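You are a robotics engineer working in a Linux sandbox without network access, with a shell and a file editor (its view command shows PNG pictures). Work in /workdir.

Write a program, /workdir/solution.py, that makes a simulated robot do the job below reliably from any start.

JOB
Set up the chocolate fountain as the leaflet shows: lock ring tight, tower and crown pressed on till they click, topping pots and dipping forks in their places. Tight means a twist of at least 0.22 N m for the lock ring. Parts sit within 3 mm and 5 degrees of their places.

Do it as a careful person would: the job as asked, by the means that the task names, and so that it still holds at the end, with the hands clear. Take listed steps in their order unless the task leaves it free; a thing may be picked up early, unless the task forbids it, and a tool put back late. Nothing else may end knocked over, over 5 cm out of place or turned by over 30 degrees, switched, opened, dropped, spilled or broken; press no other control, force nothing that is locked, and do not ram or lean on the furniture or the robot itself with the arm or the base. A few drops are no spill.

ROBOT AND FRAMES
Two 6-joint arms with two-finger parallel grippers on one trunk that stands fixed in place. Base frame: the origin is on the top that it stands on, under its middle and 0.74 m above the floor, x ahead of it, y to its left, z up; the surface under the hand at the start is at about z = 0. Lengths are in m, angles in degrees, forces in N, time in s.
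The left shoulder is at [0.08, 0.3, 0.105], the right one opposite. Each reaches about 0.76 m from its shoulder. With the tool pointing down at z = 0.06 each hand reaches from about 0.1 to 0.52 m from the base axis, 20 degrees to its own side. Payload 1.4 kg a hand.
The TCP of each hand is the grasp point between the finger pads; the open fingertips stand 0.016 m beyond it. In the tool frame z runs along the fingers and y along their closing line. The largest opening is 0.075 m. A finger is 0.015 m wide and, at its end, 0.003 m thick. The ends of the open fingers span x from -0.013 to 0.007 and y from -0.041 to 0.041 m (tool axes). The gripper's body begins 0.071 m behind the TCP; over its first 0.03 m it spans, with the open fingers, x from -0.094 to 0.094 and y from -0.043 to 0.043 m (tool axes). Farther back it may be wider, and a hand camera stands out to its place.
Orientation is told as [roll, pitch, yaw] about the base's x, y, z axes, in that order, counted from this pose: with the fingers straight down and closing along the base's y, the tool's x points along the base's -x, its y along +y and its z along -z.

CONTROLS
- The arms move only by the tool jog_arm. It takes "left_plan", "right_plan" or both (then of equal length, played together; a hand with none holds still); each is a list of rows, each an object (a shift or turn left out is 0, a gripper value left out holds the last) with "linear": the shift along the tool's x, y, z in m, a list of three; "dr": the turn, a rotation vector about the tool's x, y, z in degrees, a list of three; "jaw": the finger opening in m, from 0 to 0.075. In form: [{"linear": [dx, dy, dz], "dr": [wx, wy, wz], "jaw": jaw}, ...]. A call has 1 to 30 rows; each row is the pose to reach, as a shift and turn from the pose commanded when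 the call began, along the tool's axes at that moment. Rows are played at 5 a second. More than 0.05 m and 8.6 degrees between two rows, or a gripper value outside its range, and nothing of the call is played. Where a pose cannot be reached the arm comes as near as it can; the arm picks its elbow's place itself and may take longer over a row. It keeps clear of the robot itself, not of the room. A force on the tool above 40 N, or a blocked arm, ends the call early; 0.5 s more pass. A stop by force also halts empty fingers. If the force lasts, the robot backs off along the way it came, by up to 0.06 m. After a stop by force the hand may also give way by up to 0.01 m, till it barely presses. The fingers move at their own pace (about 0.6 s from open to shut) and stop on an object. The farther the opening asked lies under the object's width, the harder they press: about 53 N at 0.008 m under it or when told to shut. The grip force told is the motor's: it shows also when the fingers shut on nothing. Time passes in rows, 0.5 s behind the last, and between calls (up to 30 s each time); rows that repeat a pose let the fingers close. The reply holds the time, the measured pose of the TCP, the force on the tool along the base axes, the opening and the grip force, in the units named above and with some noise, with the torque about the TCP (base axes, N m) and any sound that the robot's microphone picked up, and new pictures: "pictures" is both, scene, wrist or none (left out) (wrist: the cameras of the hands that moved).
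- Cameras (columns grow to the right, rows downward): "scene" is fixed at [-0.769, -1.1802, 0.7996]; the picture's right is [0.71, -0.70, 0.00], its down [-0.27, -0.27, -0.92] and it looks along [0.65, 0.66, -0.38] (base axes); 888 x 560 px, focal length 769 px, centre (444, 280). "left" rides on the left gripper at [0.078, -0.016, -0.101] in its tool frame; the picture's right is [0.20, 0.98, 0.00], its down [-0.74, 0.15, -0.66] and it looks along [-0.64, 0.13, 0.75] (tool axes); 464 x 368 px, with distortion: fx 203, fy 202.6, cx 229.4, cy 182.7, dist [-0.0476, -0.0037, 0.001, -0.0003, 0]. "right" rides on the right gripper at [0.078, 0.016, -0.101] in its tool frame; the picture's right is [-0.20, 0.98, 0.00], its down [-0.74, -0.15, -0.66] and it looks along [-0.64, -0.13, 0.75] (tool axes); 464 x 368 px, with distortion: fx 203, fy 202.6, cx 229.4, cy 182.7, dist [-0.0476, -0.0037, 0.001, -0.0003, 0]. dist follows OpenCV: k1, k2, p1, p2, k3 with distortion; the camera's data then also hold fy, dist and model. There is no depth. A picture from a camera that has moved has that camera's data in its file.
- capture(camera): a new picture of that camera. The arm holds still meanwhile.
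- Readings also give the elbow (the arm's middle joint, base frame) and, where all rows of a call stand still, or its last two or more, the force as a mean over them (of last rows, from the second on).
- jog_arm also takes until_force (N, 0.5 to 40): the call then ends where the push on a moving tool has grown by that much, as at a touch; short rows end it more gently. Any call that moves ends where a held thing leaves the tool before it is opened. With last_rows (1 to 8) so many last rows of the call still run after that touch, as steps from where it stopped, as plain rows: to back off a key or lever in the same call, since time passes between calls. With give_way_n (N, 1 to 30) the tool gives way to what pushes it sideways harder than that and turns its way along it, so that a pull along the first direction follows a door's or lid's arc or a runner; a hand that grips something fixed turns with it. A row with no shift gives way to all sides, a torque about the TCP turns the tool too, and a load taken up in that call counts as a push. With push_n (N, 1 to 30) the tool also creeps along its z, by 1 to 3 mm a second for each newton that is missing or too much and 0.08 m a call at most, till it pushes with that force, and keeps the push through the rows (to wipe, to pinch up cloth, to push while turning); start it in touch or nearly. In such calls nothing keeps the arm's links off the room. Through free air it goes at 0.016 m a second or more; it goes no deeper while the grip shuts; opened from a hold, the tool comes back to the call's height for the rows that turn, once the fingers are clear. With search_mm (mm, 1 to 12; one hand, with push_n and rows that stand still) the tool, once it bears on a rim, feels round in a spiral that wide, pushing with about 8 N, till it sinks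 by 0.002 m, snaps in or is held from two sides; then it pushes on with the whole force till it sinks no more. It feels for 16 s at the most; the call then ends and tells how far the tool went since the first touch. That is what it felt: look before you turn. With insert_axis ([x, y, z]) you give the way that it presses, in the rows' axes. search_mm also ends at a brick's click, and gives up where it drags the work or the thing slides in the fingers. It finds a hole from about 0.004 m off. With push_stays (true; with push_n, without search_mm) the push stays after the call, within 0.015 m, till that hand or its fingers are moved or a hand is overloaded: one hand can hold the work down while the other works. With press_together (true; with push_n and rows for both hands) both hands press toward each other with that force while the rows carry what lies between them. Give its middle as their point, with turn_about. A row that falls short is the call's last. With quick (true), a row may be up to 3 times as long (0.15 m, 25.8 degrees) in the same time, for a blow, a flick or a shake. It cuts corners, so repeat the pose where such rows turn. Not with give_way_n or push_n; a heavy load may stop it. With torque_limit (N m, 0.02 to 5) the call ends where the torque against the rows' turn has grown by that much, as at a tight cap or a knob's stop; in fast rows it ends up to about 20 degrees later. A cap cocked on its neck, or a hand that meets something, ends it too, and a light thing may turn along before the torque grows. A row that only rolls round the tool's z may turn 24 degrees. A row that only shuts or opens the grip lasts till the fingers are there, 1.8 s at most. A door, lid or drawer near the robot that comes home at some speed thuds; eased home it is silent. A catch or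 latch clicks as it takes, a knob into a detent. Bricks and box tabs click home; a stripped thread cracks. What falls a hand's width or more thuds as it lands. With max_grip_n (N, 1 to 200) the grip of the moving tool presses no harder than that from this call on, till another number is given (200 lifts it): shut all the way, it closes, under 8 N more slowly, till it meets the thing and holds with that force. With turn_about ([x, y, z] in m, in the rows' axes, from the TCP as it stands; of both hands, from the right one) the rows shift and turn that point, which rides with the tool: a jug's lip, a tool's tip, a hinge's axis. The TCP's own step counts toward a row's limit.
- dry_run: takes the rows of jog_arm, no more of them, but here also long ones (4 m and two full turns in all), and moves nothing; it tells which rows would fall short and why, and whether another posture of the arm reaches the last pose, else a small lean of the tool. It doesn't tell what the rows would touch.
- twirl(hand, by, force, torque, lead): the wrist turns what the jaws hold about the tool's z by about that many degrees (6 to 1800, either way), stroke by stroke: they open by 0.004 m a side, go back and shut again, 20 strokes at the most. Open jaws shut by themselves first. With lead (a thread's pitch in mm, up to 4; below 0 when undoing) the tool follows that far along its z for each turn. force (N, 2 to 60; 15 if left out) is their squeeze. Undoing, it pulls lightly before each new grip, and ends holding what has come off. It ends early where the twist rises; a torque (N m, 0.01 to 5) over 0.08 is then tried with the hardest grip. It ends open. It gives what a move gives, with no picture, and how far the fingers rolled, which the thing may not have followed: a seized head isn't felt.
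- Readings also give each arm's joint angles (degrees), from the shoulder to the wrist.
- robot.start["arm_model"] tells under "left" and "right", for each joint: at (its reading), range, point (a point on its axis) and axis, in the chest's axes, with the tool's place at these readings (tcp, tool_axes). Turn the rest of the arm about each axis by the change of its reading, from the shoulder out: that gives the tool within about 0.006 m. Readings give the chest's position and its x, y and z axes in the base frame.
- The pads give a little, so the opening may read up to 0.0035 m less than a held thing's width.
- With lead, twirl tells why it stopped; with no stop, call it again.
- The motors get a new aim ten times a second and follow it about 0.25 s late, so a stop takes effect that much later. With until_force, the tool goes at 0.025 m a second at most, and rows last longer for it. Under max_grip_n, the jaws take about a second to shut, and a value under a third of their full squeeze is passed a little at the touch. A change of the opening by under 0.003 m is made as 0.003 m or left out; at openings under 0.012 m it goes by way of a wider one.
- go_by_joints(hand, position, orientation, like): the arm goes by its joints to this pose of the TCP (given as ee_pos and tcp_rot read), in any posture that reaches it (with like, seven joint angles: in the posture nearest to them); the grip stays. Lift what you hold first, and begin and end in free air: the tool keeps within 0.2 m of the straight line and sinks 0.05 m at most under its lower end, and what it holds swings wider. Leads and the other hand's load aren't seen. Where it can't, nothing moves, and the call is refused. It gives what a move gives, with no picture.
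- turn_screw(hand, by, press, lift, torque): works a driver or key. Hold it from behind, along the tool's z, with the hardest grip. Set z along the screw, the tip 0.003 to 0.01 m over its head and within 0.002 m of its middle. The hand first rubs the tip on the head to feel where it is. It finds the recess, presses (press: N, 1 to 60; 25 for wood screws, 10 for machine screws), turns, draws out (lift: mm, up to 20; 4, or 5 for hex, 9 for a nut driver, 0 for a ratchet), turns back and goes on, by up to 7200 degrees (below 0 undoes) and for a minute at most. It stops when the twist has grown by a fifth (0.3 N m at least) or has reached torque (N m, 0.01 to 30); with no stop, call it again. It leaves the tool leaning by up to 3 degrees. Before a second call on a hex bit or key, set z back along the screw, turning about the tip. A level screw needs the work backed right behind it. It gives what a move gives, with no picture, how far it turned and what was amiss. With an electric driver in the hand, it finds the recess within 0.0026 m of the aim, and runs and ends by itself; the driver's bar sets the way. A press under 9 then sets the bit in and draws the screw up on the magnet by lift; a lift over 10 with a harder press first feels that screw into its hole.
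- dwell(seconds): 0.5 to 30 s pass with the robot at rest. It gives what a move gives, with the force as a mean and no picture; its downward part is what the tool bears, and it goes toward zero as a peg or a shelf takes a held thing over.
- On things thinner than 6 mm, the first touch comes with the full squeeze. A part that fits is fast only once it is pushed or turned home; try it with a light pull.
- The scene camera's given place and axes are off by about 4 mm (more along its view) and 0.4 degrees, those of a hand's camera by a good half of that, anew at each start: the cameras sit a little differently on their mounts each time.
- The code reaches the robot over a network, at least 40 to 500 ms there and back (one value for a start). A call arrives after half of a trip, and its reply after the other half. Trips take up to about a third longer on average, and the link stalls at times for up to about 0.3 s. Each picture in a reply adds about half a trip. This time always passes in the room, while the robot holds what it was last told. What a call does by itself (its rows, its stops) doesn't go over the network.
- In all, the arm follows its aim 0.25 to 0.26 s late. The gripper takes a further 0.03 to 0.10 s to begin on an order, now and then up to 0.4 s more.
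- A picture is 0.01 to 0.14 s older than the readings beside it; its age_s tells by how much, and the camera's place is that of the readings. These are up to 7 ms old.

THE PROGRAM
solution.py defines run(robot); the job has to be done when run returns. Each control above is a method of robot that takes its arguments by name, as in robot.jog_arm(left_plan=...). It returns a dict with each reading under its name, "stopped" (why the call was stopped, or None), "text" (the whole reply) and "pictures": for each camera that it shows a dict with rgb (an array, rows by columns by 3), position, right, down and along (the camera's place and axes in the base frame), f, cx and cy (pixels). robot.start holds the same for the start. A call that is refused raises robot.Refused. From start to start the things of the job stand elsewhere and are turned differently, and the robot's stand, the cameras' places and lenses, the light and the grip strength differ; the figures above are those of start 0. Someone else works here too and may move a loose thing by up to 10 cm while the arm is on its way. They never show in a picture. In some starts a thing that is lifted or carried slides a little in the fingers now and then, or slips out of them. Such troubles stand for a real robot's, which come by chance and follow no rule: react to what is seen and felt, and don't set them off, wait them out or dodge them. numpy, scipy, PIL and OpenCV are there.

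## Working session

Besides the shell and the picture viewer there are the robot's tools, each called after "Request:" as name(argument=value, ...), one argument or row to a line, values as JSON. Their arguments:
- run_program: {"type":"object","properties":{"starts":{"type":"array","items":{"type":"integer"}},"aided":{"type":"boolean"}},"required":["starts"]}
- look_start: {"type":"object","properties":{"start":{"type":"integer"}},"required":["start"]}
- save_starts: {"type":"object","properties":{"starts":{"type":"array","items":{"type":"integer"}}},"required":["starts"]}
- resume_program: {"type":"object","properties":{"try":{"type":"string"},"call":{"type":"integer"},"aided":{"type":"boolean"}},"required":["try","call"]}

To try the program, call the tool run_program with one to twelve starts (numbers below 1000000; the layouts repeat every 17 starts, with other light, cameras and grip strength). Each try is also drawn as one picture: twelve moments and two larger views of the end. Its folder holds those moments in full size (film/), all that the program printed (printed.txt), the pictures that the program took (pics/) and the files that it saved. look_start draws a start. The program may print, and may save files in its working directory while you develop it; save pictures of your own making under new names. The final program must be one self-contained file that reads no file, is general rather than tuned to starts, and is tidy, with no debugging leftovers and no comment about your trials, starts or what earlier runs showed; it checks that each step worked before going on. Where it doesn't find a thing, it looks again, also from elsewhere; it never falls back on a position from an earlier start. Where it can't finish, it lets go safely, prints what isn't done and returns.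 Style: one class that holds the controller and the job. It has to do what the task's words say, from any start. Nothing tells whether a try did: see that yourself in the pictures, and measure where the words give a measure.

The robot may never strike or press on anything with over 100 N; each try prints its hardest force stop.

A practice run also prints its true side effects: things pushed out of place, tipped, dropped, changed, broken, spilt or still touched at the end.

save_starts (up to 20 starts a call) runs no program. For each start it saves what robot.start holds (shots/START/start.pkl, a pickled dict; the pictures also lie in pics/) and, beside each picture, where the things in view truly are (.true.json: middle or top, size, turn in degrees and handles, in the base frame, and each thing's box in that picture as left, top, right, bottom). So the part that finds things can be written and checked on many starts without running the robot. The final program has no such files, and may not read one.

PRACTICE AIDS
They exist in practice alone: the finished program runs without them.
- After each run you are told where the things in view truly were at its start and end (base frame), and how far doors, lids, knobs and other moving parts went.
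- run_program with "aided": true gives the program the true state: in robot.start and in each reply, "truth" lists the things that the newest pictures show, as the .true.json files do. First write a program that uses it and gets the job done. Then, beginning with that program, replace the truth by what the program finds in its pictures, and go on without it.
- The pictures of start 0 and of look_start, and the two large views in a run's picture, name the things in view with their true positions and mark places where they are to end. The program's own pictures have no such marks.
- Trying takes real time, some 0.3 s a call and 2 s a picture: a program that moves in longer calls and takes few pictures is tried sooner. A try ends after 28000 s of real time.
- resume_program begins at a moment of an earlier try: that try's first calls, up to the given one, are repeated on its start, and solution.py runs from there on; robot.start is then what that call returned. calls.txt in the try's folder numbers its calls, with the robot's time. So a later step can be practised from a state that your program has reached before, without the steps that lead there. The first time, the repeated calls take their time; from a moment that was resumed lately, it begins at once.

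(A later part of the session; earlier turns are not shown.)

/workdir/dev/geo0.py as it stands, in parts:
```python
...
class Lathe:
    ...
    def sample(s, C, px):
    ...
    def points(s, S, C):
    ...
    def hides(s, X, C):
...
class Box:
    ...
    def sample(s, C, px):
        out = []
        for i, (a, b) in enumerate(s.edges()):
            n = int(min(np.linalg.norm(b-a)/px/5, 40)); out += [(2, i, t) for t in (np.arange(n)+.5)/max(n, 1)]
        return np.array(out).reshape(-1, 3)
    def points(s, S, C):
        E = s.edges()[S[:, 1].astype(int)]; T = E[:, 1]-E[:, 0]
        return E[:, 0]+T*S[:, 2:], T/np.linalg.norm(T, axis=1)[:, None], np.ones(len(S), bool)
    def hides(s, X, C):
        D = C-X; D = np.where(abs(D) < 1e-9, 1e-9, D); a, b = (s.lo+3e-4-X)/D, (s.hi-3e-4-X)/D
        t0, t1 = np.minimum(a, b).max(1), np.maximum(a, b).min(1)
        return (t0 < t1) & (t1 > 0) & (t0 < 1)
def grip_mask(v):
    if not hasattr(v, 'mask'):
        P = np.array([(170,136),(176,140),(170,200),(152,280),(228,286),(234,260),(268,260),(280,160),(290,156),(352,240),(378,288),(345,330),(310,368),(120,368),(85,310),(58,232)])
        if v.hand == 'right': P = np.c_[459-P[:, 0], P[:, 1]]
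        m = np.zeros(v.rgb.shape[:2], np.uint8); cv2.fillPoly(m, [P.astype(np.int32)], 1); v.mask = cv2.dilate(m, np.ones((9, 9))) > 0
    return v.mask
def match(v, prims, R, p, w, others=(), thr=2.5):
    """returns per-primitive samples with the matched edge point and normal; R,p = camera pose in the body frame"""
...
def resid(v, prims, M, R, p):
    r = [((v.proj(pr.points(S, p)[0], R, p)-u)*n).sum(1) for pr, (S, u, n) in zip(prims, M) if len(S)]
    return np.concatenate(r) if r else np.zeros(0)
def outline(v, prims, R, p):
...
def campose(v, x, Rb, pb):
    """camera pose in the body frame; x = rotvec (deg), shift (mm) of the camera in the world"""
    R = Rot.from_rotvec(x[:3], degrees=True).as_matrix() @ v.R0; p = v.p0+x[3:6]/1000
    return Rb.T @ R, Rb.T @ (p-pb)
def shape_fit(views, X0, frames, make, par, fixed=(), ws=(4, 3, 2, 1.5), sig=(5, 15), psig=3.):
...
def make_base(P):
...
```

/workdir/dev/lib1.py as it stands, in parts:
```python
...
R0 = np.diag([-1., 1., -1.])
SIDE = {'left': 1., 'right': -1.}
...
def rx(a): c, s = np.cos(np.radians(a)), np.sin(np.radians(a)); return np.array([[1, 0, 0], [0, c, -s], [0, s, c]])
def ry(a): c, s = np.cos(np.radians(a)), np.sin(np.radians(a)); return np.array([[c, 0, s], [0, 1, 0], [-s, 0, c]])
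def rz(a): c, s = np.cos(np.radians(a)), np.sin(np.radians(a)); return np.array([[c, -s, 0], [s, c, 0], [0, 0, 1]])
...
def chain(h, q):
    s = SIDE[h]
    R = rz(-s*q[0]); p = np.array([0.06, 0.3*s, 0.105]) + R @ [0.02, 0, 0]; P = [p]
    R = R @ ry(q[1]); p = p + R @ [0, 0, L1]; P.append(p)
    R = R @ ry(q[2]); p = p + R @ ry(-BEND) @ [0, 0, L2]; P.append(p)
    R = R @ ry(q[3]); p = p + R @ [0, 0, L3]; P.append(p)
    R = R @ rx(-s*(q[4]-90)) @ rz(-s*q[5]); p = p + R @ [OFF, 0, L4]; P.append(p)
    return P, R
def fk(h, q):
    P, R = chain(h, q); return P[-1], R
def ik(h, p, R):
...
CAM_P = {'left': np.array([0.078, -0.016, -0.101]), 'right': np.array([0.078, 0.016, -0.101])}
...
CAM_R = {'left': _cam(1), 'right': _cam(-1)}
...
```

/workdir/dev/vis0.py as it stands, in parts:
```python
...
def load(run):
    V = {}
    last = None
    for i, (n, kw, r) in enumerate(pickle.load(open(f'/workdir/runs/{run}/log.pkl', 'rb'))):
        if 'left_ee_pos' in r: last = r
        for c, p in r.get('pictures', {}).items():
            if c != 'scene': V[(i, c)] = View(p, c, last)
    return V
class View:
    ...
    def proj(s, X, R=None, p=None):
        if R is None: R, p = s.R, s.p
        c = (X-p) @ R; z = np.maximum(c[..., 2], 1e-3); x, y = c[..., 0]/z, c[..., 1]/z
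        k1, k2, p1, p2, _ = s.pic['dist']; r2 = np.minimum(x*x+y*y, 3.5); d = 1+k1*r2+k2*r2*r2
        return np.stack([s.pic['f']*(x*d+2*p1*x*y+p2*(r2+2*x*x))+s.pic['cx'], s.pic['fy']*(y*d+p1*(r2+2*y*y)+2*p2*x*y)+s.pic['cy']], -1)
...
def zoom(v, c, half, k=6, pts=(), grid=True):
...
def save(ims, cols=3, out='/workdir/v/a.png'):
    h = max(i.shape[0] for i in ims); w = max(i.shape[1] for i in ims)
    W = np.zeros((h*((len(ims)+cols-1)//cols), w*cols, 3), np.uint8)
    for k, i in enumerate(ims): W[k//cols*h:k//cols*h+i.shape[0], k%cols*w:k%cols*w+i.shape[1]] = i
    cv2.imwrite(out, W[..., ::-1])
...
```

Request:
run_program(
  starts=[4,8],
  aided=true,
)

```text
start 4: the program ran to its end; ended at 130 s after 140 calls; force stops 0; side effects: none; picture: runs/007_start4/film.png
truly, at the start (base frame, m): fountain base middle [0.275, 0.03, 0.06], turned -90.0 degrees; fountain basin middle [0.27, 0.328, 0.023], turned -154.0 degrees; auger middle [0.41, -0.105, 0.07], turned -90.0 degrees; large tier middle [0.295, -0.225, 0.023], turned -90.0 degrees; medium tier middle [0.34, -0.346, 0.022], turned -90.0 degrees; small tier middle [0.405, -0.267, 0.021], turned -90.0 degrees; pink topping pot middle [0.528, 0.287, 0.021], turned -90.0 degrees; white topping pot middle [0.423, 0.376, 0.024], turned -4.0 degrees; red dipping fork middle [0.482, -0.372, 0.066], turned -90.0 degrees; teal dipping fork middle [0.482, -0.288, 0.066], turned -90.0 degrees; yellow dipping fork middle [0.482, -0.33, 0.066], turned -90.0 degrees; lock ring middle [0.387, 0.038, 0.019], turned 168.0 degrees; fountain tower middle [0.477, -0.156, 0.029], turned -30.0 degrees; fountain crown middle [0.48, 0.14, 0.019], turned 85.0 degrees; fork holder middle [0.482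, -0.33, 0.023], turned 0.0 degrees; pink t-shirt middle [0.316, -0.529, 0.032], its own corners (two of the hem, then the upper outer ends) [[0.32, -0.608, 0.001], [0.312, -0.536, 0.001], [0.414, -0.48, 0.001], [0.239, -0.584, 0.001]], the middle of its top edge [0.338, -0.445, 0.005], 20% lying open
truly, at the end (base frame, m): fountain base middle [0.275, 0.03, 0.06], turned -90.0 degrees; fountain basin middle [0.27, 0.328, 0.023], turned -154.0 degrees; auger middle [0.41, -0.105, 0.07], turned -90.0 degrees; large tier middle [0.295, -0.225, 0.023], turned -90.0 degrees; medium tier middle [0.34, -0.346, 0.022], turned -90.0 degrees; small tier middle [0.405, -0.267, 0.021], turned -90.0 degrees; pink topping pot middle [0.528, 0.287, 0.021], turned -90.0 degrees; white topping pot middle [0.423, 0.376, 0.024], turned -4.0 degrees; red dipping fork middle [0.482, -0.372, 0.066], turned -90.0 degrees; teal dipping fork middle [0.482, -0.288, 0.066], turned -90.0 degrees; yellow dipping fork middle [0.482, -0.33, 0.066], turned -90.0 degrees; lock ring middle [0.387, 0.038, 0.019], turned 168.0 degrees; fountain tower middle [0.477, -0.156, 0.029], turned -30.0 degrees; fountain crown middle [0.48, 0.14, 0.019], turned 85.0 degrees; fork holder middle [0.482, -0.33, 0.023], turned 0.0 degrees; pink t-shirt middle [0.316, -0.529, 0.032], its own corners (two of the hem, then the upper outer ends) [[0.32, -0.608, 0.001], [0.312, -0.536, 0.001], [0.414, -0.48, 0.001], [0.239, -0.584, 0.001]], the middle of its top edge [0.338, -0.445, 0.005], 20% lying open

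start 8: the program ran to its end; ended at 154 s after 140 calls; force stops 0; side effects: none; picture: runs/007_start8/film.png
truly, at the start (base frame, m): fountain base middle [0.275, 0.03, 0.06], turned -90.0 degrees; fountain basin middle [0.276, 0.362, 0.023], turned 172.0 degrees; auger middle [0.41, -0.105, 0.07], turned -90.0 degrees; large tier middle [0.295, -0.225, 0.023], turned -90.0 degrees; medium tier middle [0.34, -0.346, 0.022], turned -90.0 degrees; small tier middle [0.405, -0.267, 0.021], turned -90.0 degrees; pink topping pot middle [0.455, 0.335, 0.024], turned -117.0 degrees; white topping pot middle [0.497, 0.442, 0.024], turned 8.0 degrees; red dipping fork middle [0.482, -0.372, 0.066], turned -90.0 degrees; teal dipping fork middle [0.482, -0.288, 0.066], turned -90.0 degrees; yellow dipping fork middle [0.482, -0.33, 0.066], turned -90.0 degrees; lock ring middle [0.409, 0.112, 0.019], turned -139.0 degrees; fountain tower middle [0.44, -0.185, 0.068], turned -90.0 degrees; fountain crown middle [0.407, 0.001, 0.019], turned 1.0 degrees; fork holder middle [0.482, -0.33, 0.023], turned 0.0 degrees; pink t-shirt middle [0.316, -0.529, 0.032], its own corners (two of the hem, then the upper outer ends) [[0.32, -0.608, 0.001], [0.312, -0.536, 0.001], [0.414, -0.48, 0.001], [0.239, -0.584, 0.001]], the middle of its top edge [0.338, -0.445, 0.005], 20% lying open
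truly, at the end (base frame, m): fountain base middle [0.275, 0.03, 0.06], turned -90.0 degrees; fountain basin middle [0.276, 0.362, 0.023], turned 172.0 degrees; auger middle [0.41, -0.105, 0.07], turned -90.0 degrees; large tier middle [0.295, -0.225, 0.023], turned -90.0 degrees; medium tier middle [0.34, -0.346, 0.022], turned -90.0 degrees; small tier middle [0.405, -0.267, 0.021], turned -90.0 degrees; pink topping pot middle [0.455, 0.335, 0.024], turned -117.0 degrees; white topping pot middle [0.497, 0.442, 0.024], turned 8.0 degrees; red dipping fork middle [0.482, -0.372, 0.066], turned -90.0 degrees; teal dipping fork middle [0.482, -0.288, 0.066], turned -90.0 degrees; yellow dipping fork middle [0.482, -0.33, 0.066], turned -90.0 degrees; lock ring middle [0.409, 0.112, 0.019], turned -139.0 degrees; fountain tower middle [0.44, -0.185, 0.068], turned -90.0 degrees; fountain crown middle [0.407, 0.001, 0.019], turned 1.0 degrees; fork holder middle [0.482, -0.33, 0.023], turned 0.0 degrees; pink t-shirt middle [0.316, -0.529, 0.032], its own corners (two of the hem, then the upper outer ends) [[0.32, -0.608, 0.001], [0.312, -0.536, 0.001], [0.414, -0.48, 0.001], [0.239, -0.584, 0.001]], the middle of its top edge [0.338, -0.445, 0.005], 20% lying open
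```

```bash
cd /workdir; ls runs
```

```text
002_start0
003_start0
004_start0
005_start0
006_start0
007_start4
007_start8
```

```bash
cd /workdir/dev; cat >> geo0.py <<'EOF'
def edge_maps(v):
    if not hasattr(v, 'E'):
        gx = cv2.Sobel(v.img, -1, 1, 0)/8; gy = cv2.Sobel(v.img, -1, 0, 1)/8; E = []
        for a in np.arange(8)*np.pi/8:
            g = np.linalg.norm(gx*np.cos(a)+gy*np.sin(a), axis=2); o = np.linalg.norm(-gx*np.sin(a)+gy*np.cos(a), axis=2)
            e = np.maximum(g-1.5*o-1, 0); e = e/(e+4); e[grip_mask(v)] = 0.1
            E.append(np.pad(cv2.GaussianBlur(cv2.dilate(e, np.ones((3, 3))), (0, 0), 1.), 64, constant_values=.1))
        v.E = np.array(E, np.float32)
    return v.E
def visible(v, prims, R, p):
    U, N = [], []
    for pr in prims:
        S = pr.sample(p, np.linalg.norm(p)/203)
        if not len(S): continue
        X, T, ok = pr.points(S, p)
        for o in prims: ok &= ~o.hides(X, p)
        u = v.proj(X, R, p); t = v.proj(X+T*1e-4, R, p)-u
        ok &= (u[:, 0] > -20) & (u[:, 0] < 484) & (u[:, 1] > -20) & (u[:, 1] < 388)
        U.append(u[ok]); N.append(np.arctan2(t[ok, 0], -t[ok, 1]))
    return np.vstack(U), np.concatenate(N)
def coarse(v, prims, x, F, w=24):
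    best = None; E = edge_maps(v)
    for roll in (-3, 0, 3):
      for dz in (-6, 0, 6):
        y = x.copy(); y[:3] += v.R0[:, 2]*roll; y[3:] += v.R0[:, 2]*dz
        u, a = visible(v, prims, *campose(v, y, *F)); b = np.round(a/np.pi*8).astype(int) % 8; u = np.round(u).astype(int)+64
        S = sum(E[k, j-w:j+w+1, i-w:i+w+1] for (i, j), k in zip(u, b))/len(u)
        j, i = np.unravel_index(S.argmax(), S.shape)
        if best is None or S.max() > best[0]:
            y[:3] += np.degrees(v.R0 @ [(j-w)/225, -(i-w)/215, 0]); best = S.max(), y
    return best[1]
def pose_fit(v, prims, x, F, ws=(6, 4, 3, 2, 1.5, 1.5)):
    x = x.copy()
    for w in ws:
        M = match(v, prims, *campose(v, x, *F), w)
        for it in range(2):
            r = resid(v, prims, M, *campose(v, x, *F)); J = np.array([(resid(v, prims, M, *campose(v, x+e*.01, *F))-r)/.01 for e in np.eye(6)]).T
            W = 4/(1+(r/(w*.3))**2); pw = 1/np.array([5, 5, 5, 15, 15, 15.])**2; H = J.T @ (J*W[:, None])+np.diag(pw)
            x -= np.linalg.solve(H, J.T @ (W*r)+pw*x)
    return x, (abs(r) < .6).sum()/len(visible(v, prims, *campose(v, x, *F))[0])
EOF
cat > t2.py <<'EOF'
from geo0 import *
par=dict(hr0=68,tz=16,hr1=60.5,hz1=73,hr2=57.1,hz=76,sr=7.2,sz=94.3,pr=3,pz=108,sy=35.3,sx=-125.7,so=29,sh=24,si=26,sb=16.5,fy=40.3,fx=126.5,fo=11.5,fi=3.7,bz=51.2,bw=17,bl=58.6)
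F=(rz(-90),np.array([.275,.03,0])); views=[];X=[]
for run in ('007_start4','007_start8'):
    V=load(run)
    for h in SIDE:
        vs=[v for k,v in V.items() if k[0]>0 and k[1]==h]; prims=make_base(par)
        xs=[pose_fit(v,prims,coarse(v,prims,np.zeros(6),F),F) for v in vs]
        m=np.median([x for x,s in xs],0)
        for i,v in enumerate(vs):
            x2=pose_fit(v,prims,coarse(v,prims,m,F,10),F)
            if x2[1]>xs[i][1]: xs[i]=x2
        print(run,h,m,np.array([s for x,s in xs]))
        views+=vs; X+=[x for x,s in xs]
X,par=shape_fit(views,X,[F]*len(X),make_base,par,ws=(2.5,2,1.5,1.5),fixed=('tz',))
pickle.dump((X,par),open('base1.pkl','wb'))
save([zoom(v,(232,184),232,1.3,[(outline(v,make_base(par),*campose(v,x,*F)),(0,160,0))],False)[60:400] for v,x in list(zip(views,X))[::10]],3)
EOF
time python3 t2.py
```

```text
007_start4 left [ 2.92 -0.29 -1.4   0.23  3.82 -1.87] [0.52 0.54 0.55 0.44 0.46 0.46 0.6  0.52 0.45 0.56 0.52 0.55 0.38 0.43 0.43 0.51 0.4  0.44 0.54 0.55 0.55 0.46 0.53 0.55 0.49 0.58 0.53 0.51 0.55 0.5 ]
007_start4 right [ 2.27 -2.05  0.36 -9.98 -0.84 -0.85] [0.53 0.49 0.5  0.55 0.56 0.53 0.54 0.48 0.47 0.47 0.45 0.46 0.44 0.49 0.5  0.63 0.58 0.55 0.48 0.48 0.49 0.47 0.49 0.47 0.5  0.5  0.46 0.57 0.57 0.59]
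007_start8 left [-0.55 -3.06  0.75 -9.38 -4.76 -4.04] [0.55 0.58 0.53 0.49 0.41 0.54 0.52 0.46 0.51 0.54 0.55 0.54 0.4  0.53 0.44 0.53 0.41 0.49 0.61 0.61 0.59 0.42 0.56 0.58 0.5  0.54 0.48 0.55 0.54 0.55]
007_start8 right [-1.83 -1.04  3.38  0.91 -5.6   0.04] [0.55 0.56 0.54 0.55 0.56 0.52 0.52 0.49 0.5  0.48 0.46 0.47 0.47 0.55 0.52 0.65 0.54 0.53 0.44 0.47 0.41 0.47 0.55 0.52 0.48 0.54 0.51 0.56 0.57 0.61]
mad 0.32 45466 hr0=67.64(0.02) hr1=60.19(0.01) hz1=72.86(0.03) hr2=56.35(0.01) hz=77.20(0.03) sr=7.06(0.01) sz=95.00(0.05) pr=2.84(0.03) pz=108.04(3.00) sy=34.47(0.01) sx=-124.28(0.03) so=28.95(0.02) sh=23.81(0.04) si=25.87(0.02) sb=16.50(3.00) fy=40.05(0.02) fx=125.41(0.02) fo=11.30(0.01) fi=3.39(0.02) bz=52.60(0.03) bw=16.97(0.01) bl=58.13(0.02)
real	1m47.195s
user	1m44.474s
sys	0m9.482s
```

View /workdir/v/a.png

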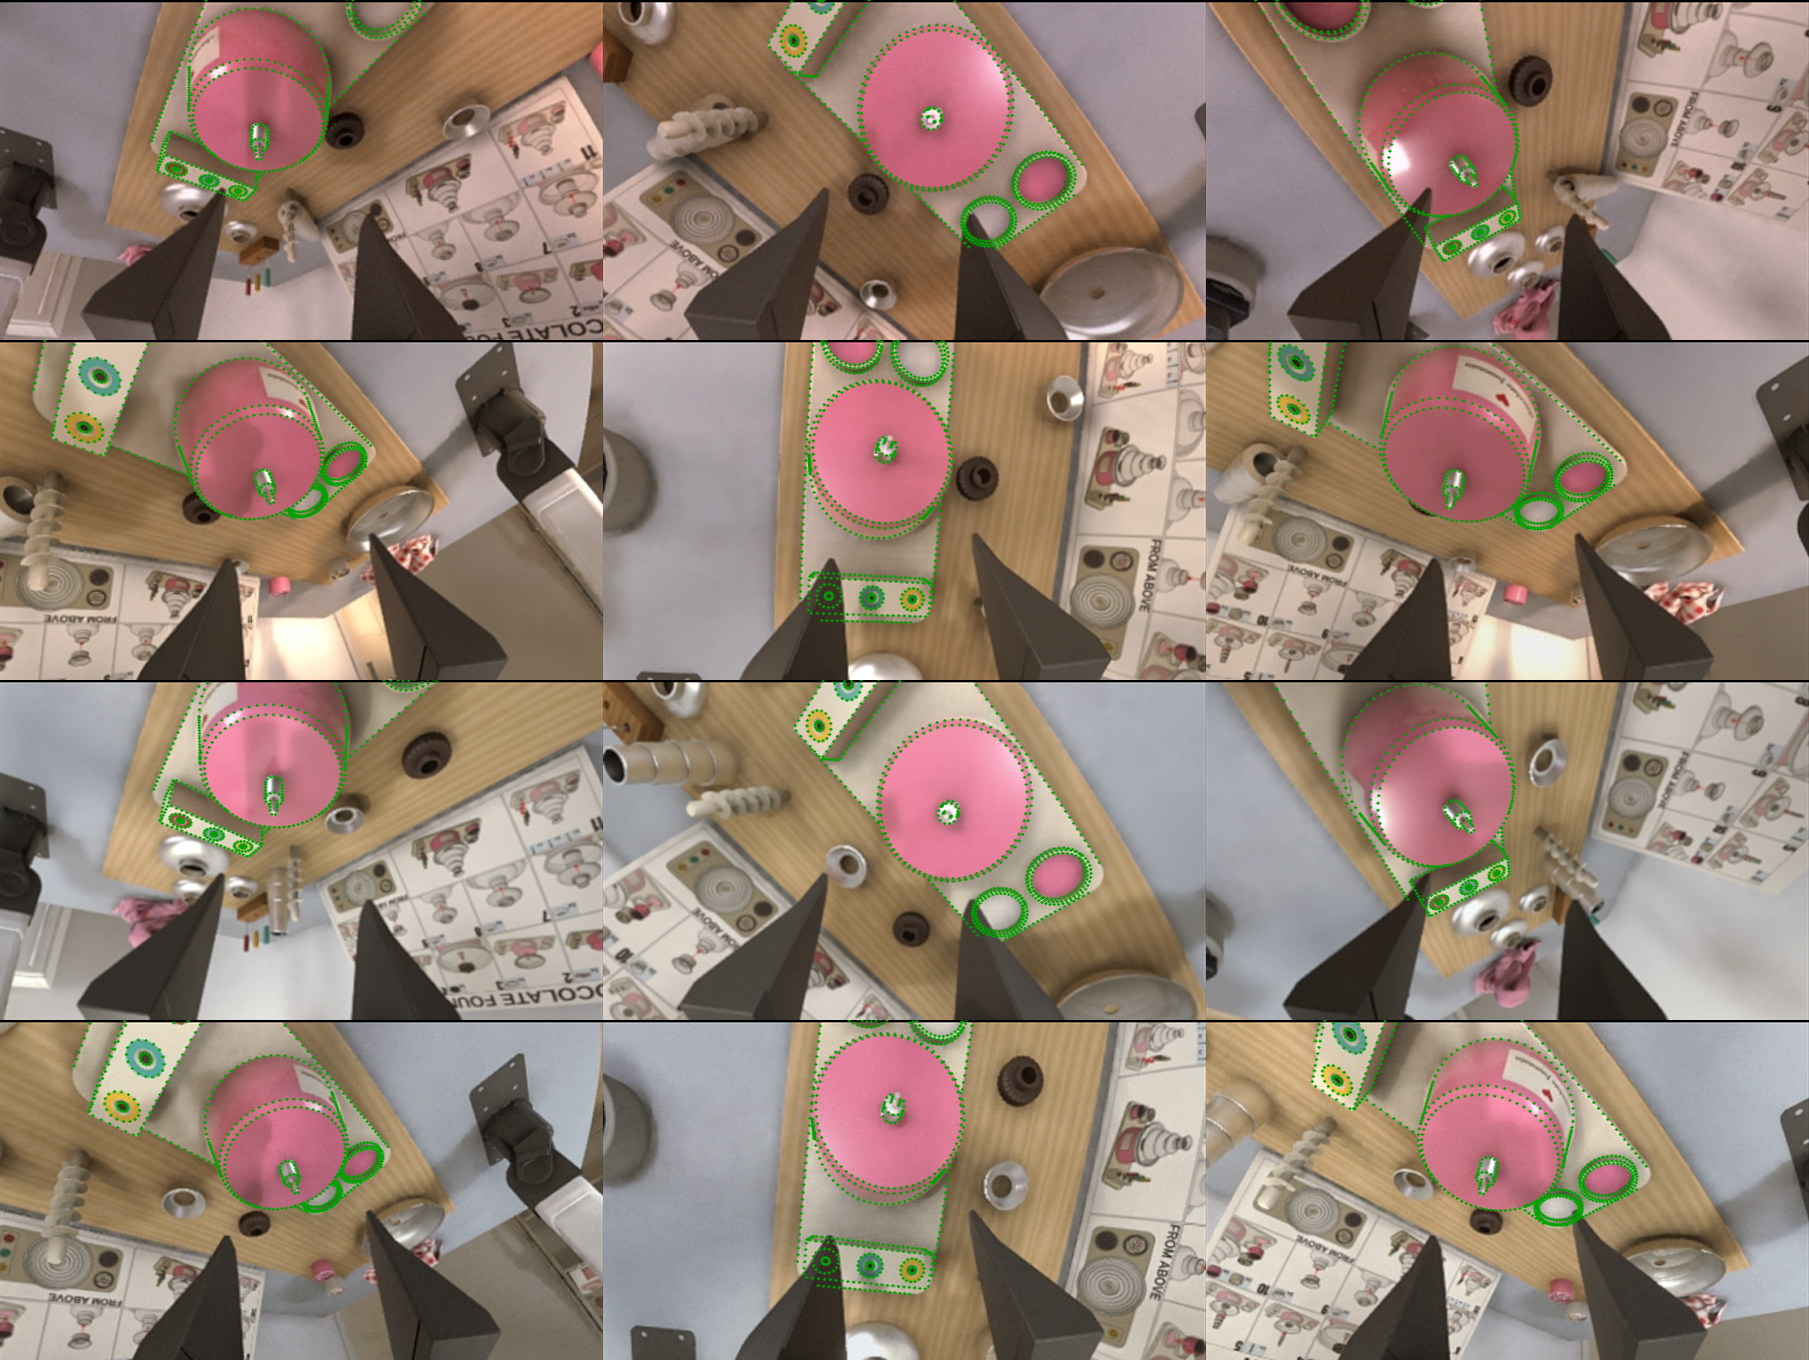

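```bash
cd /workdir/dev; cat > t3.py <<'EOF'
from geo0 import *
X,par=pickle.load(open('base1.pkl','rb')); k=0; D={}
for run in ('007_start4','007_start8'):
    V=load(run)
    for h in SIDE:
        vs=[v for kk,v in V.items() if kk[0]>0 and kk[1]==h]; d=[]
        for v in vs:
            x=X[k]; k+=1
            Rn=v.R0@CAM_R[h].T; pn=v.p0-Rn@CAM_P[h]
            Rt=Rot.from_rotvec(x[:3],degrees=True).as_matrix()@Rn; pt=v.p0+x[3:]/1000-Rt@CAM_P[h]
            d.append((ik(h,pn,Rn),pn,Rn,pt,Rt))
        D[run,h]=d
pickle.dump(D,open('err.pkl','wb'))
for (run,h),d in list(D.items())[:1]:
    for q,pn,Rn,pt,Rt in d:
        print(q.round(0),'dp',((pt-pn)*1000).round(1),'w',Rot.from_matrix(Rt@Rn.T).as_rotvec(degrees=True).round(1),'tool',Rot.from_matrix(Rn.T@Rt).as_rotvec(degrees=True).round(1),'dq',(ik(h,pt,Rt)-q).round(1))
def rv(x): return Rot.from_rotvec(x,degrees=True).as_matrix()
for (run,h),d in D.items():
  for name,use in (('joints',[1,0,0]),('tool',[0,1,0]),('joints+tool',[1,1,0]),('joints+tool+world',[1,1,1])):
    def f(z,pr=True):
        z=z*np.repeat(use,6); r=[]
        for q,pn,Rn,pt,Rt in d:
            p,R=fk(h,q+z[:6]); p=p+R@z[9:12]/1000; R=R@rv(z[6:9]); p=rv(z[12:15])@(p-[.275,.03,0])+[.275,.03,0]+z[15:]/1000; R=rv(z[12:15])@R
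            r.append(np.r_[(p-pt)*1000,Rot.from_matrix(R@Rt.T).as_rotvec(degrees=True)*3])
        return np.r_[np.ravel(r),z*.05] if pr else np.array(r)
    s=least_squares(f,np.zeros(18),loss='soft_l1'); r=f(s.x,False)
    print(run,h,name,'rms mm',r[:,:3].std(0),'deg',r[:,3:].std(0)/3,'\n    ',s.x[np.repeat(use,6)>0])
EOF
python3 t3.py
```

```text
[ 49.  -7.  93.  68.  90. -13.] dp [ 1.1  7.5 -5.1] w [ 3.2 -0.6 -1.4] tool [-1.2  2.4  2.4] dq [ 0.2  0.4  0.4  1.2  1.9 -2.2]
[ 48.  -8.  93.  68.  89. -14.] dp [ 0.9  7.1 -5.4] w [ 3.1 -0.7 -1.5] tool [-1.1  2.3  2.5] dq [ 0.3  0.3  0.6  1.   1.8 -2.2]
[ 48.  -7.  93.  68.  89. -14.] dp [ 1.7  7.9 -5.3] w [ 3.2 -0.6 -1.3] tool [-1.2  2.3  2.3] dq [ 0.1  0.4  0.5  1.1  1.8 -2.3]
[ 45.  -7. 100.  65.  86.   6.] dp [ 1.   7.1 -5.5] w [ 3.1 -0.3 -1.5] tool [-1.9  1.9  2.2] dq [ 0.2  0.8  0.1  1.1  1.8 -2.1]
[ 41. -12. 110.  58.  92.  23.] dp [ 0.2  6.5 -5.5] w [ 3.1  0.3 -1.8] tool [-2.   1.5  2.6] dq [ 0.1  1.2 -0.2  1.2  1.4 -2.4]
[ 37. -10. 105.  66.  77.  42.] dp [-0.8  6.2 -5.5] w [ 2.9  0.4 -1.2] tool [-2.8  0.7  1.3] dq [ 0.2  1.1 -0.6  1.8  1.7 -1.6]
[46. -6. 95. 65. 76. 38.] dp [ 1.4  6.9 -6.1] w [ 3.4 -0.1 -0.8] tool [-3.1  1.   1.2] dq [ 0.1  1.4 -1.1  2.5  2.  -1.7]
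[ 24.  -3. 100.  70.  71.  50.] dp [-2.5  4.1 -2.5] w [ 2.6  0.6 -1.7] tool [-2.8  0.1  1.5] dq [ 0.6  1.2 -1.5  2.4  1.9 -1.6]
[18. 12. 94. 79. 61. 42.] dp [-0.4  3.3 -0.8] w [ 1.7  0.1 -2. ] tool [-2.3 -0.1  1.3] dq [ 0.4  1.2 -1.7  2.   1.8 -1.6]
[31. 15. 77. 81. 74. 65.] dp [-1.   4.8 -3. ] w [ 2.5  0.3 -1.8] tool [-2.6 -0.7  1.5] dq [ 0.3  1.5 -1.9  2.5  1.8 -1.8]
[31. 15. 76. 81. 74. 65.] dp [-1.9  4.2 -2.9] w [ 2.6  0.2 -1.9] tool [-2.7 -0.8  1.6] dq [ 0.5  1.4 -1.8  2.4  2.  -1.7]
[31. 15. 77. 81. 74. 65.] dp [-0.8  4.7 -3.5] w [ 2.5  0.4 -1.8] tool [-2.7 -0.7  1.5] dq [ 0.3  1.5 -1.9  2.4  1.8 -1.7]
[40. -3. 98. 77. 84. 85.] dp [-1.1  5.3 -4.6] w [ 2.8  0.1 -1.7] tool [-2.2 -1.7  1.8] dq [ 0.5  1.1 -0.6  1.6  1.9 -1.5]
[ 61.  -2.  81.  85. 108.  65.] dp [ 1.7  7.2 -3.4] w [ 3.7  0.3 -1.1] tool [-3.   0.1  2.5] dq [-0.2  1.6 -1.2  2.5  1.2 -1.7]
[ 56.   3.  92.  73. 106.  31.] dp [ 2.2  7.5 -2.7] w [ 3.4  0.2 -1.8] tool [-2.3  1.2  2.9] dq [-0.1  1.1 -0.5  1.5  1.3 -2.4]
[ 63.  -3.  90.  71. 102.   3.] dp [ 3.9  8.5 -5.4] w [ 3.5 -0.9 -1.5] tool [-1.8  2.1  2.8] dq [-0.1  0.5  0.7  1.   1.7 -2.4]
[ 67.   6.  90.  66. 109.  -7.] dp [ 5.2  8.  -3.8] w [ 3.5 -1.  -1.5] tool [-1.5  2.2  2.9] dq [-0.3  0.7  0.5  0.8  1.8 -2.4]
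[ 65.  12.  80.  73. 111. -46.] dp [ 3.7  4.2 -0.9] w [ 4.  -0.7 -1.8] tool [0.5 2.8 3.4] dq [ 0.1  1.3 -0.8  2.   1.8 -2.4]
[ 65.  -9. 104.  58. 106. -51.] dp [ 5.   6.4 -3.8] w [ 3.4 -1.  -1.3] tool [0.5 2.4 2.9] dq [-0.5  0.5  0.5  0.7  1.3 -2.8]
[ 65.  -9. 104.  58. 106. -51.] dp [ 4.   6.1 -3.9] w [ 3.5 -1.  -1.5] tool [0.6 2.3 3.1] dq [-0.3  0.5  0.5  0.9  1.4 -2.8]
[ 65. -10. 104.  58. 106. -51.] dp [ 4.9  6.8 -4.3] w [ 3.4 -1.1 -1.3] tool [0.5 2.5 2.9] dq [-0.5  0.5  0.7  0.7  1.4 -2.7]
[  55.  -13.  112.   51.   81. -102.] dp [ 4.   4.3 -5.2] w [ 3.6 -1.1 -1.7] tool [3.1 1.1 2.5] dq [-0.2  1.6 -1.1  2.3  1.7 -3.1]
[ 41. -15. 111.  66.  65. -93.] dp [ 3.2  5.2 -6. ] w [ 2.3 -0.5 -1.5] tool [2.  1.4 1.4] dq [-0.4  1.1 -0.1  1.2  1.4 -2.6]
[ 38.  -6.  96.  85.  62. -85.] dp [ 2.9  4.9 -4.4] w [ 2.  -0.4 -1.7] tool [1.5 1.8 1.2] dq [-0.2  1.  -0.3  1.2  1.7 -2.2]
[  20.    9.   89.   74.   48. -106.] dp [ 3.1  3.4 -4.2] w [ 1.8 -0.1 -1.3] tool [1.8 1.1 0.8] dq [-0.1  1.6 -1.6  1.9  1.5 -2.1]
[ 23.  12.  84.  83.  51. -23.] dp [ 1.6  5.4 -3.7] w [ 1.8 -0.4 -1.5] tool [-1.1  1.9  0.9] dq [-0.   1.  -1.   1.5  1.8 -1.9]
[ 20. -10. 111.  64.  54. -54.] dp [ 1.6  4.5 -5.1] w [ 2.   0.1 -1.5] tool [0.6 2.2 1.1] dq [ 0.   1.4 -0.7  1.4  1.5 -2.3]
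[ 14. -10. 111.  66.  59.  19.] dp [-1.9  3.2 -4.9] w [ 2.   0.2 -1.8] tool [-1.9  1.1  1.5] dq [ 0.6  0.9 -0.4  1.1  1.6 -1.8]
[ 13. -10. 111.  67.  60.  20.] dp [-3.   4.9 -0.5] w [ 2.5  0.9 -1.4] tool [-2.5  1.4  0.9] dq [ 0.4  1.  -1.6  2.8  2.  -1.6]
[ 13. -10. 112.  66.  59.  19.] dp [-1.   3.9 -4.6] w [ 2.   0.3 -1.6] tool [-1.9  1.   1.3] dq [ 0.3  1.  -0.5  1.2  1.6 -1.9]
007_start4 left joints rms mm [1.22 1.41 2.05] deg [0.22 0.26 0.23] 
     [-0.05  0.99 -0.41  1.55  1.52 -2.25]
007_start4 left tool rms mm [2.04 1.44 1.77] deg [0.61 0.7  0.44] 
     [-0.86  0.92  1.87  3.01  3.85  2.82]
007_start4 left joints+tool rms mm [1.13 0.88 1.66] deg [0.24 0.25 0.22] 
     [-0.23  1.21 -1.07  2.05  1.4  -1.18 -0.2  -0.08  1.27  1.66 -0.12  1.96]
007_start4 left joints+tool+world rms mm [0.59 0.46 1.01] deg [0.21 0.25 0.2 ] 
     [-0.86 -0.16 -0.04  2.33  0.78 -1.25 -0.19 -0.02  0.6   0.83  0.84 -4.33  0.62 -0.61 -1.01  4.62 -5.36 -7.79]
007_start4 right joints rms mm [3.04 3.05 3.21] deg [0.36 0.52 0.26] 
     [ 1.42 -2.48  2.64 -3.    0.28  0.88]
007_start4 right tool rms mm [5.12 4.41 1.65] deg [1.11 1.2  0.54] 
     [-0.63 -1.82 -0.7   3.96  7.4  -3.1 ]
007_start4 right joints+tool rms mm [1.07 1.41 1.98] deg [0.36 0.53 0.28] 
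     [ 1.47 -1.64  2.93 -4.2   0.26  0.76  0.07  0.1   0.16  4.96  0.75 -7.45]
007_start4 right joints+tool+world rms mm [0.6  0.48 0.48] deg [0.13 0.18 0.21] 
     [ 1.06 -0.38 -0.54 -2.2  -0.42 -0.32 -0.22  0.12 -0.3   4.18 -0.02 -3.99 -0.61 -0.08 -1.44 -4.46 -6.03 -7.18]
007_start8 left joints rms mm [2.63 2.73 1.99] deg [0.72 0.64 0.4 ] 
     [ 2.38 -2.29  2.78 -3.67  2.43  2.58]
007_start8 left tool rms mm [2.87 3.84 3.17] deg [1.12 1.06 0.81] 
     [-0.78 -1.76 -0.38  1.45 -2.91  1.72]
007_start8 left joints+tool rms mm [2.15 2.05 1.95] deg [0.78 0.67 0.41] 
     [ 2.47 -1.94  3.64 -4.98  2.16  1.35 -0.45  0.12 -1.35  1.63 -0.01 -5.96]
007_start8 left joints+tool+world rms mm [1.76 0.95 0.91] deg [0.15 0.44 0.36] 
     [ 1.49 -0.    0.49 -3.08  1.18  0.31 -0.07  0.06 -0.63  2.25  0.41 -2.26  0.39 -0.9   1.25 -3.37  3.39 -2.26]
007_start8 right joints rms mm [2.45 2.49 1.49] deg [0.09 0.16 0.16] 
     [-0.11  0.46 -0.54  1.9   0.52 -4.68]
007_start8 right tool rms mm [2.22 1.86 1.36] deg [0.68 0.69 0.39] 
     [ 0.61  1.08 -4.38  5.21 -5.   -0.5 ]
007_start8 right joints+tool rms mm [0.73 0.88 0.86] deg [0.1  0.15 0.16] 
     [-0.28  0.9  -0.68  1.54  0.58 -2.51 -0.05  0.05 -2.37  3.62 -0.17 -2.26]
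007_start8 right joints+tool+world rms mm [0.56 0.45 0.28] deg [0.08 0.15 0.16] 
     [-0.64 -0.2   0.36  1.58  0.26 -2.25 -0.01  0.02 -2.17  3.54 -0.11 -5.98 -0.28 -0.3   0.71  3.11  4.52 -4.63]
```

```bash
cd /workdir/dev; cat > t4.py <<'EOF'
from geo0 import *
D=pickle.load(open('err.pkl','rb'))
def rv(x): return Rot.from_rotvec(x,degrees=True).as_matrix()
def axes(h,q):
    s=SIDE[h]; R=rz(-s*q[0]); A=[np.array([0,0,-s])]+[R[:,1]]*3
    R=R@ry(q[1]+q[2]+q[3]); A.append(-s*R[:,0]); R=R@rx(-s*(q[4]-90)); A.append(-s*R[:,2]); return A
def grav(h,q):
    P,R=chain(h,q); A=axes(h,q)
    com=[((P[0]+P[1])/2,1.4,1),((P[1]+P[2])/2,1.0,2),(P[3]-0*P[2],.45,3),(P[3]+R@[0,0,.04],.4,4),(P[3]+R@[.01,0,.09],.5,5)]
    O=[P[0],P[0],P[1],P[2],P[3],P[3]]
    return np.array([sum(np.cross(c-O[j],[0,0,-9.81*m])@A[j] for c,m,k in com if k>=j) for j in range(6)])
if __name__=='__main__':
  for (run,h),d in D.items():
    G=[grav(h,q) for q,*_ in d]
    def f(z,pr=True):
        r=[]
        for (q,pn,Rn,pt,Rt),g in zip(d,G):
            p,R=fk(h,q+z[:6]+np.r_[0,z[18:22],0]*g); p=p+R@z[9:12]/1000; R=R@rv(z[6:9]); p=rv(z[12:15])@(p-[.06,.3*SIDE[h],0])+[.06,.3*SIDE[h],0]+z[15:18]/1000; R=rv(z[12:15])@R
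            r.append(np.r_[(p-pt)*1000,Rot.from_matrix(R@Rt.T).as_rotvec(degrees=True)*3])
        return np.r_[np.ravel(r)/.4,z/np.r_[[3]*6,[1]*3,[3]*3,[.5]*3,[3]*3,[1]*4]] if pr else np.array(r)
    s=least_squares(f,np.zeros(22),loss='soft_l1',f_scale=2); r=f(s.x,False)
    print(run,h,'mad mm',np.median(abs(r[:,:3]),0)*1.48,'deg',np.median(abs(r[:,3:]),0)/3*1.48,'\n  q',s.x[:6],'tool',s.x[6:12],'world',s.x[12:18],'flex',s.x[18:])
    if run=='007_start8' and h=='left':
        for (q,*_),g,e in zip(d,G,r): print(q.round(0),g[1:5],e[:3].round(1),(e[3:]/3).round(2))
EOF
python3 t4.py
```

```text
007_start4 left mad mm [0.67 0.42 0.62] deg [0.15 0.19 0.16] 
  q [ 0.17  0.27 -0.84  2.25  0.83 -1.69] tool [-0.22 -0.04  0.14  1.01  0.44 -2.33] world [ 0.24 -0.83 -0.    9.27 -1.9  -5.37] flex [0.   0.15 0.18 0.69]
007_start4 right mad mm [0.69 0.5  0.51] deg [0.11 0.18 0.2 ] 
  q [-0.33 -0.3   0.57 -2.62 -0.48 -0.54] tool [-0.2   0.11 -0.08  4.28  0.2  -2.2 ] world [ -0.14  -0.46  -0.01 -11.14   0.65  -1.79] flex [ 0.03 -0.11  0.47  1.13]
007_start8 left mad mm [0.67 0.51 0.34] deg [0.13 0.09 0.17] 
  q [ 0.31  0.02  0.54 -3.46  1.17  0.85] tool [-0.1   0.05 -0.17  2.35  0.86 -0.7 ] world [ 0.01 -1.25 -0.01 -8.   -2.12 -1.44] flex [0.05 0.09 0.29 0.79]
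[ 48.  -7.  93.  68.  89. -14.] [ 3.99  5.    0.66 -0.  ] [-0.2 -0.3 -0. ] [ 0.02 -0.04 -0.11]
[ 49.  -8.  93.  68.  89. -14.] [ 3.91  5.01  0.67 -0.  ] [ 0.4  0.4 -0.6] [-0.02 -0.03  0.06]
[ 48.  -8.  93.  68.  89. -14.] [3.95 5.01 0.66 0.  ] [-0.3 -0.1  0.2] [ 0.06  0.02 -0.1 ]
[ 45.  -7. 100.  65.  86.   6.] [4.06 5.04 0.55 0.04] [-0.   0.5  0.2] [0.07 0.01 0.38]
[ 41. -12. 110.  58.  92.  23.] [3.48 5.15 0.59 0.  ] [ 0.8 -0.4 -1.6] [-0.18 -0.63 -0.13]
[ 37.  -9. 105.  66.  77.  42.] [3.69 5.   0.47 0.16] [0.  0.1 0.3] [0.03 0.03 0.18]
[46. -5. 94. 65. 76. 38.] [4.32 5.07 0.65 0.16] [-1.   0.2  0.2] [ 0.08  0.06 -0.1 ]
[ 24.  -3. 100.  70.  71.  50.] [4.49 4.86 0.31 0.23] [ 0.8  0.3 -1.3] [-0.26 -0.   -0.14]
[18. 12. 94. 79. 61. 41.] [ 6.06  4.39 -0.18  0.31] [0.3 0.5 0.2] [0.02 0.09 0.16]
[31. 15. 77. 81. 74. 65.] [6.66 4.65 0.17 0.21] [-0.7 -0.5 -0.4] [-0.16  0.12 -0.16]
[31. 14. 77. 81. 74. 65.] [6.62 4.65 0.18 0.2 ] [ 0.5  0.7 -0.1] [-0.17  0.08  0.08]
[31. 15. 77. 81. 74. 65.] [6.71 4.64 0.15 0.21] [-0.5  0.2  0.1] [-0.2   0.04 -0.11]
[40. -3. 98. 77. 84. 85.] [4.28 4.75 0.23 0.11] [ 0.4  0.2 -0.1] [-0.14  0.26  0.08]
[ 61.  -2.  81.  84. 108.  65.] [ 4.26  4.58  0.42 -0.14] [-0.  -0.1  0.1] [-0.06 -0.01  0.02]
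[ 56.   3.  92.  73. 106.  31.] [ 5.21  4.82  0.3  -0.14] [ 0.6  0.3 -0.1] [-0.11 -0.29  0.06]
[ 63.  -4.  90.  71. 101.   2.] [ 4.44  4.93  0.57 -0.1 ] [-0.5 -0.3  0.6] [ 0.08 -0.05  0.02]
[ 66.   6.  90.  67. 109.  -8.] [ 5.79  4.95  0.42 -0.19] [-8.4 -1.6  1.4] [ 0.58 -2.2   1.49]
[ 65.  11.  80.  73. 111. -46.] [ 6.41  4.85  0.38 -0.24] [ 0.9  0.1 -0.1] [-0.11  0.05  0.04]
[ 65.  -9. 104.  58. 106. -51.] [ 3.91  5.2   0.68 -0.18] [-0.2 -0.6 -0.2] [ 0.04  0.07 -0.15]
[ 65. -10. 104.  58. 106. -51.] [ 3.86  5.2   0.68 -0.18] [ 0.7  0.  -0.7] [0.02 0.12 0.12]
[ 65.  -9. 104.  58. 106. -51.] [ 3.91  5.2   0.68 -0.18] [-0.5 -0.5 -0.2] [-0.03  0.06 -0.12]
[  56.  -13.  112.   51.   81. -102.] [3.55 5.36 0.8  0.04] [3.3 4.7 3.8] [ 0.14  0.73 -0.84]
[ 41. -15. 111.  67.  65. -94.] [2.94 5.   0.46 0.2 ] [ 0.   0.4 -0.2] [ 0.03 -0.06 -0.11]
[ 37.  -6.  96.  85.  62. -85.] [3.71 4.59 0.15 0.24] [ 0.2 -0.1 -0.2] [ 0.06 -0.11 -0.1 ]
[  20.   10.   89.   75.   48. -107.] [6.06 4.73 0.17 0.36] [-0.1 -0.4 -0.2] [-0.09  0.05 -0.16]
[ 23.  13.  83.  83.  50. -24.] [ 6.24  4.51 -0.03  0.37] [-0.1 -0.5  0.2] [ 0.11  0.02 -0.03]
[ 20. -10. 110.  65.  54. -55.] [3.57 4.92 0.35 0.31] [ 0.5 -0.2  0.1] [ 0.21 -0.09 -0.29]
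[ 13. -10. 111.  67.  59.  19.] [3.49 4.84 0.27 0.31] [-0.2  0.5  0.3] [ 0.07 -0.04  0.45]
[ 14. -10. 111.  66.  60.  20.] [3.46 4.85 0.27 0.31] [-0.7  0.   0.2] [ 0.15 -0.07  0.34]
[ 13. -10. 112.  66.  59.  19.] [3.44 4.84 0.27 0.31] [-1.6 -0.7  0.1] [ 0.12 -0.09  0.05]
007_start8 right mad mm [0.64 0.44 0.27] deg [0.08 0.13 0.13] 
  q [ 0.07 -0.06  0.51  1.29  0.2  -3.96] tool [ 0.02  0.02 -0.49  3.63  1.32 -3.9 ] world [ 0.21 -0.67  0.    8.29  2.92 -1.86] flex [0.04 0.04 0.34 1.16]
```

```bash
cd /workdir/dev; cat > t5.py <<'EOF'
from geo0 import *
W=load('006_start0'); V=load('004_start0')
def Z(v,c,half): 
    return zoom(v,(463-c[0],367-c[1]),half,220/half,grid=False)[::-1,::-1]
def G(im,g=0.6): return (255*(im/255.)**g).astype(np.uint8)
ims=[G(Z(W[4,'left'],(235,266),40)),G(Z(W[6,'left'],(232,288),50)),G(Z(W[8,'left'],(228,290),55)),Z(W[10,'left'],(240,264),40),
Z(W[12,'left'],(228,280),45),Z(W[14,'left'],(222,280),55),Z(W[33,'right'],(242,280),75),Z(W[37,'right'],(250,295),85),
Z(W[49,'right'],(245,290),55),Z(W[55,'right'],(245,250),85),Z(W[59,'right'],(300,255),75),Z(W[63,'right'],(245,305),65),
Z(W[61,'right'],(245,270),80),Z(W[57,'right'],(280,260),70),Z(W[67,'right'],(290,270),80),Z(W[31,'right'],(240,262),60)]
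save(ims,4)
EOF
python3 t5.py
```

```text
(no output)
```

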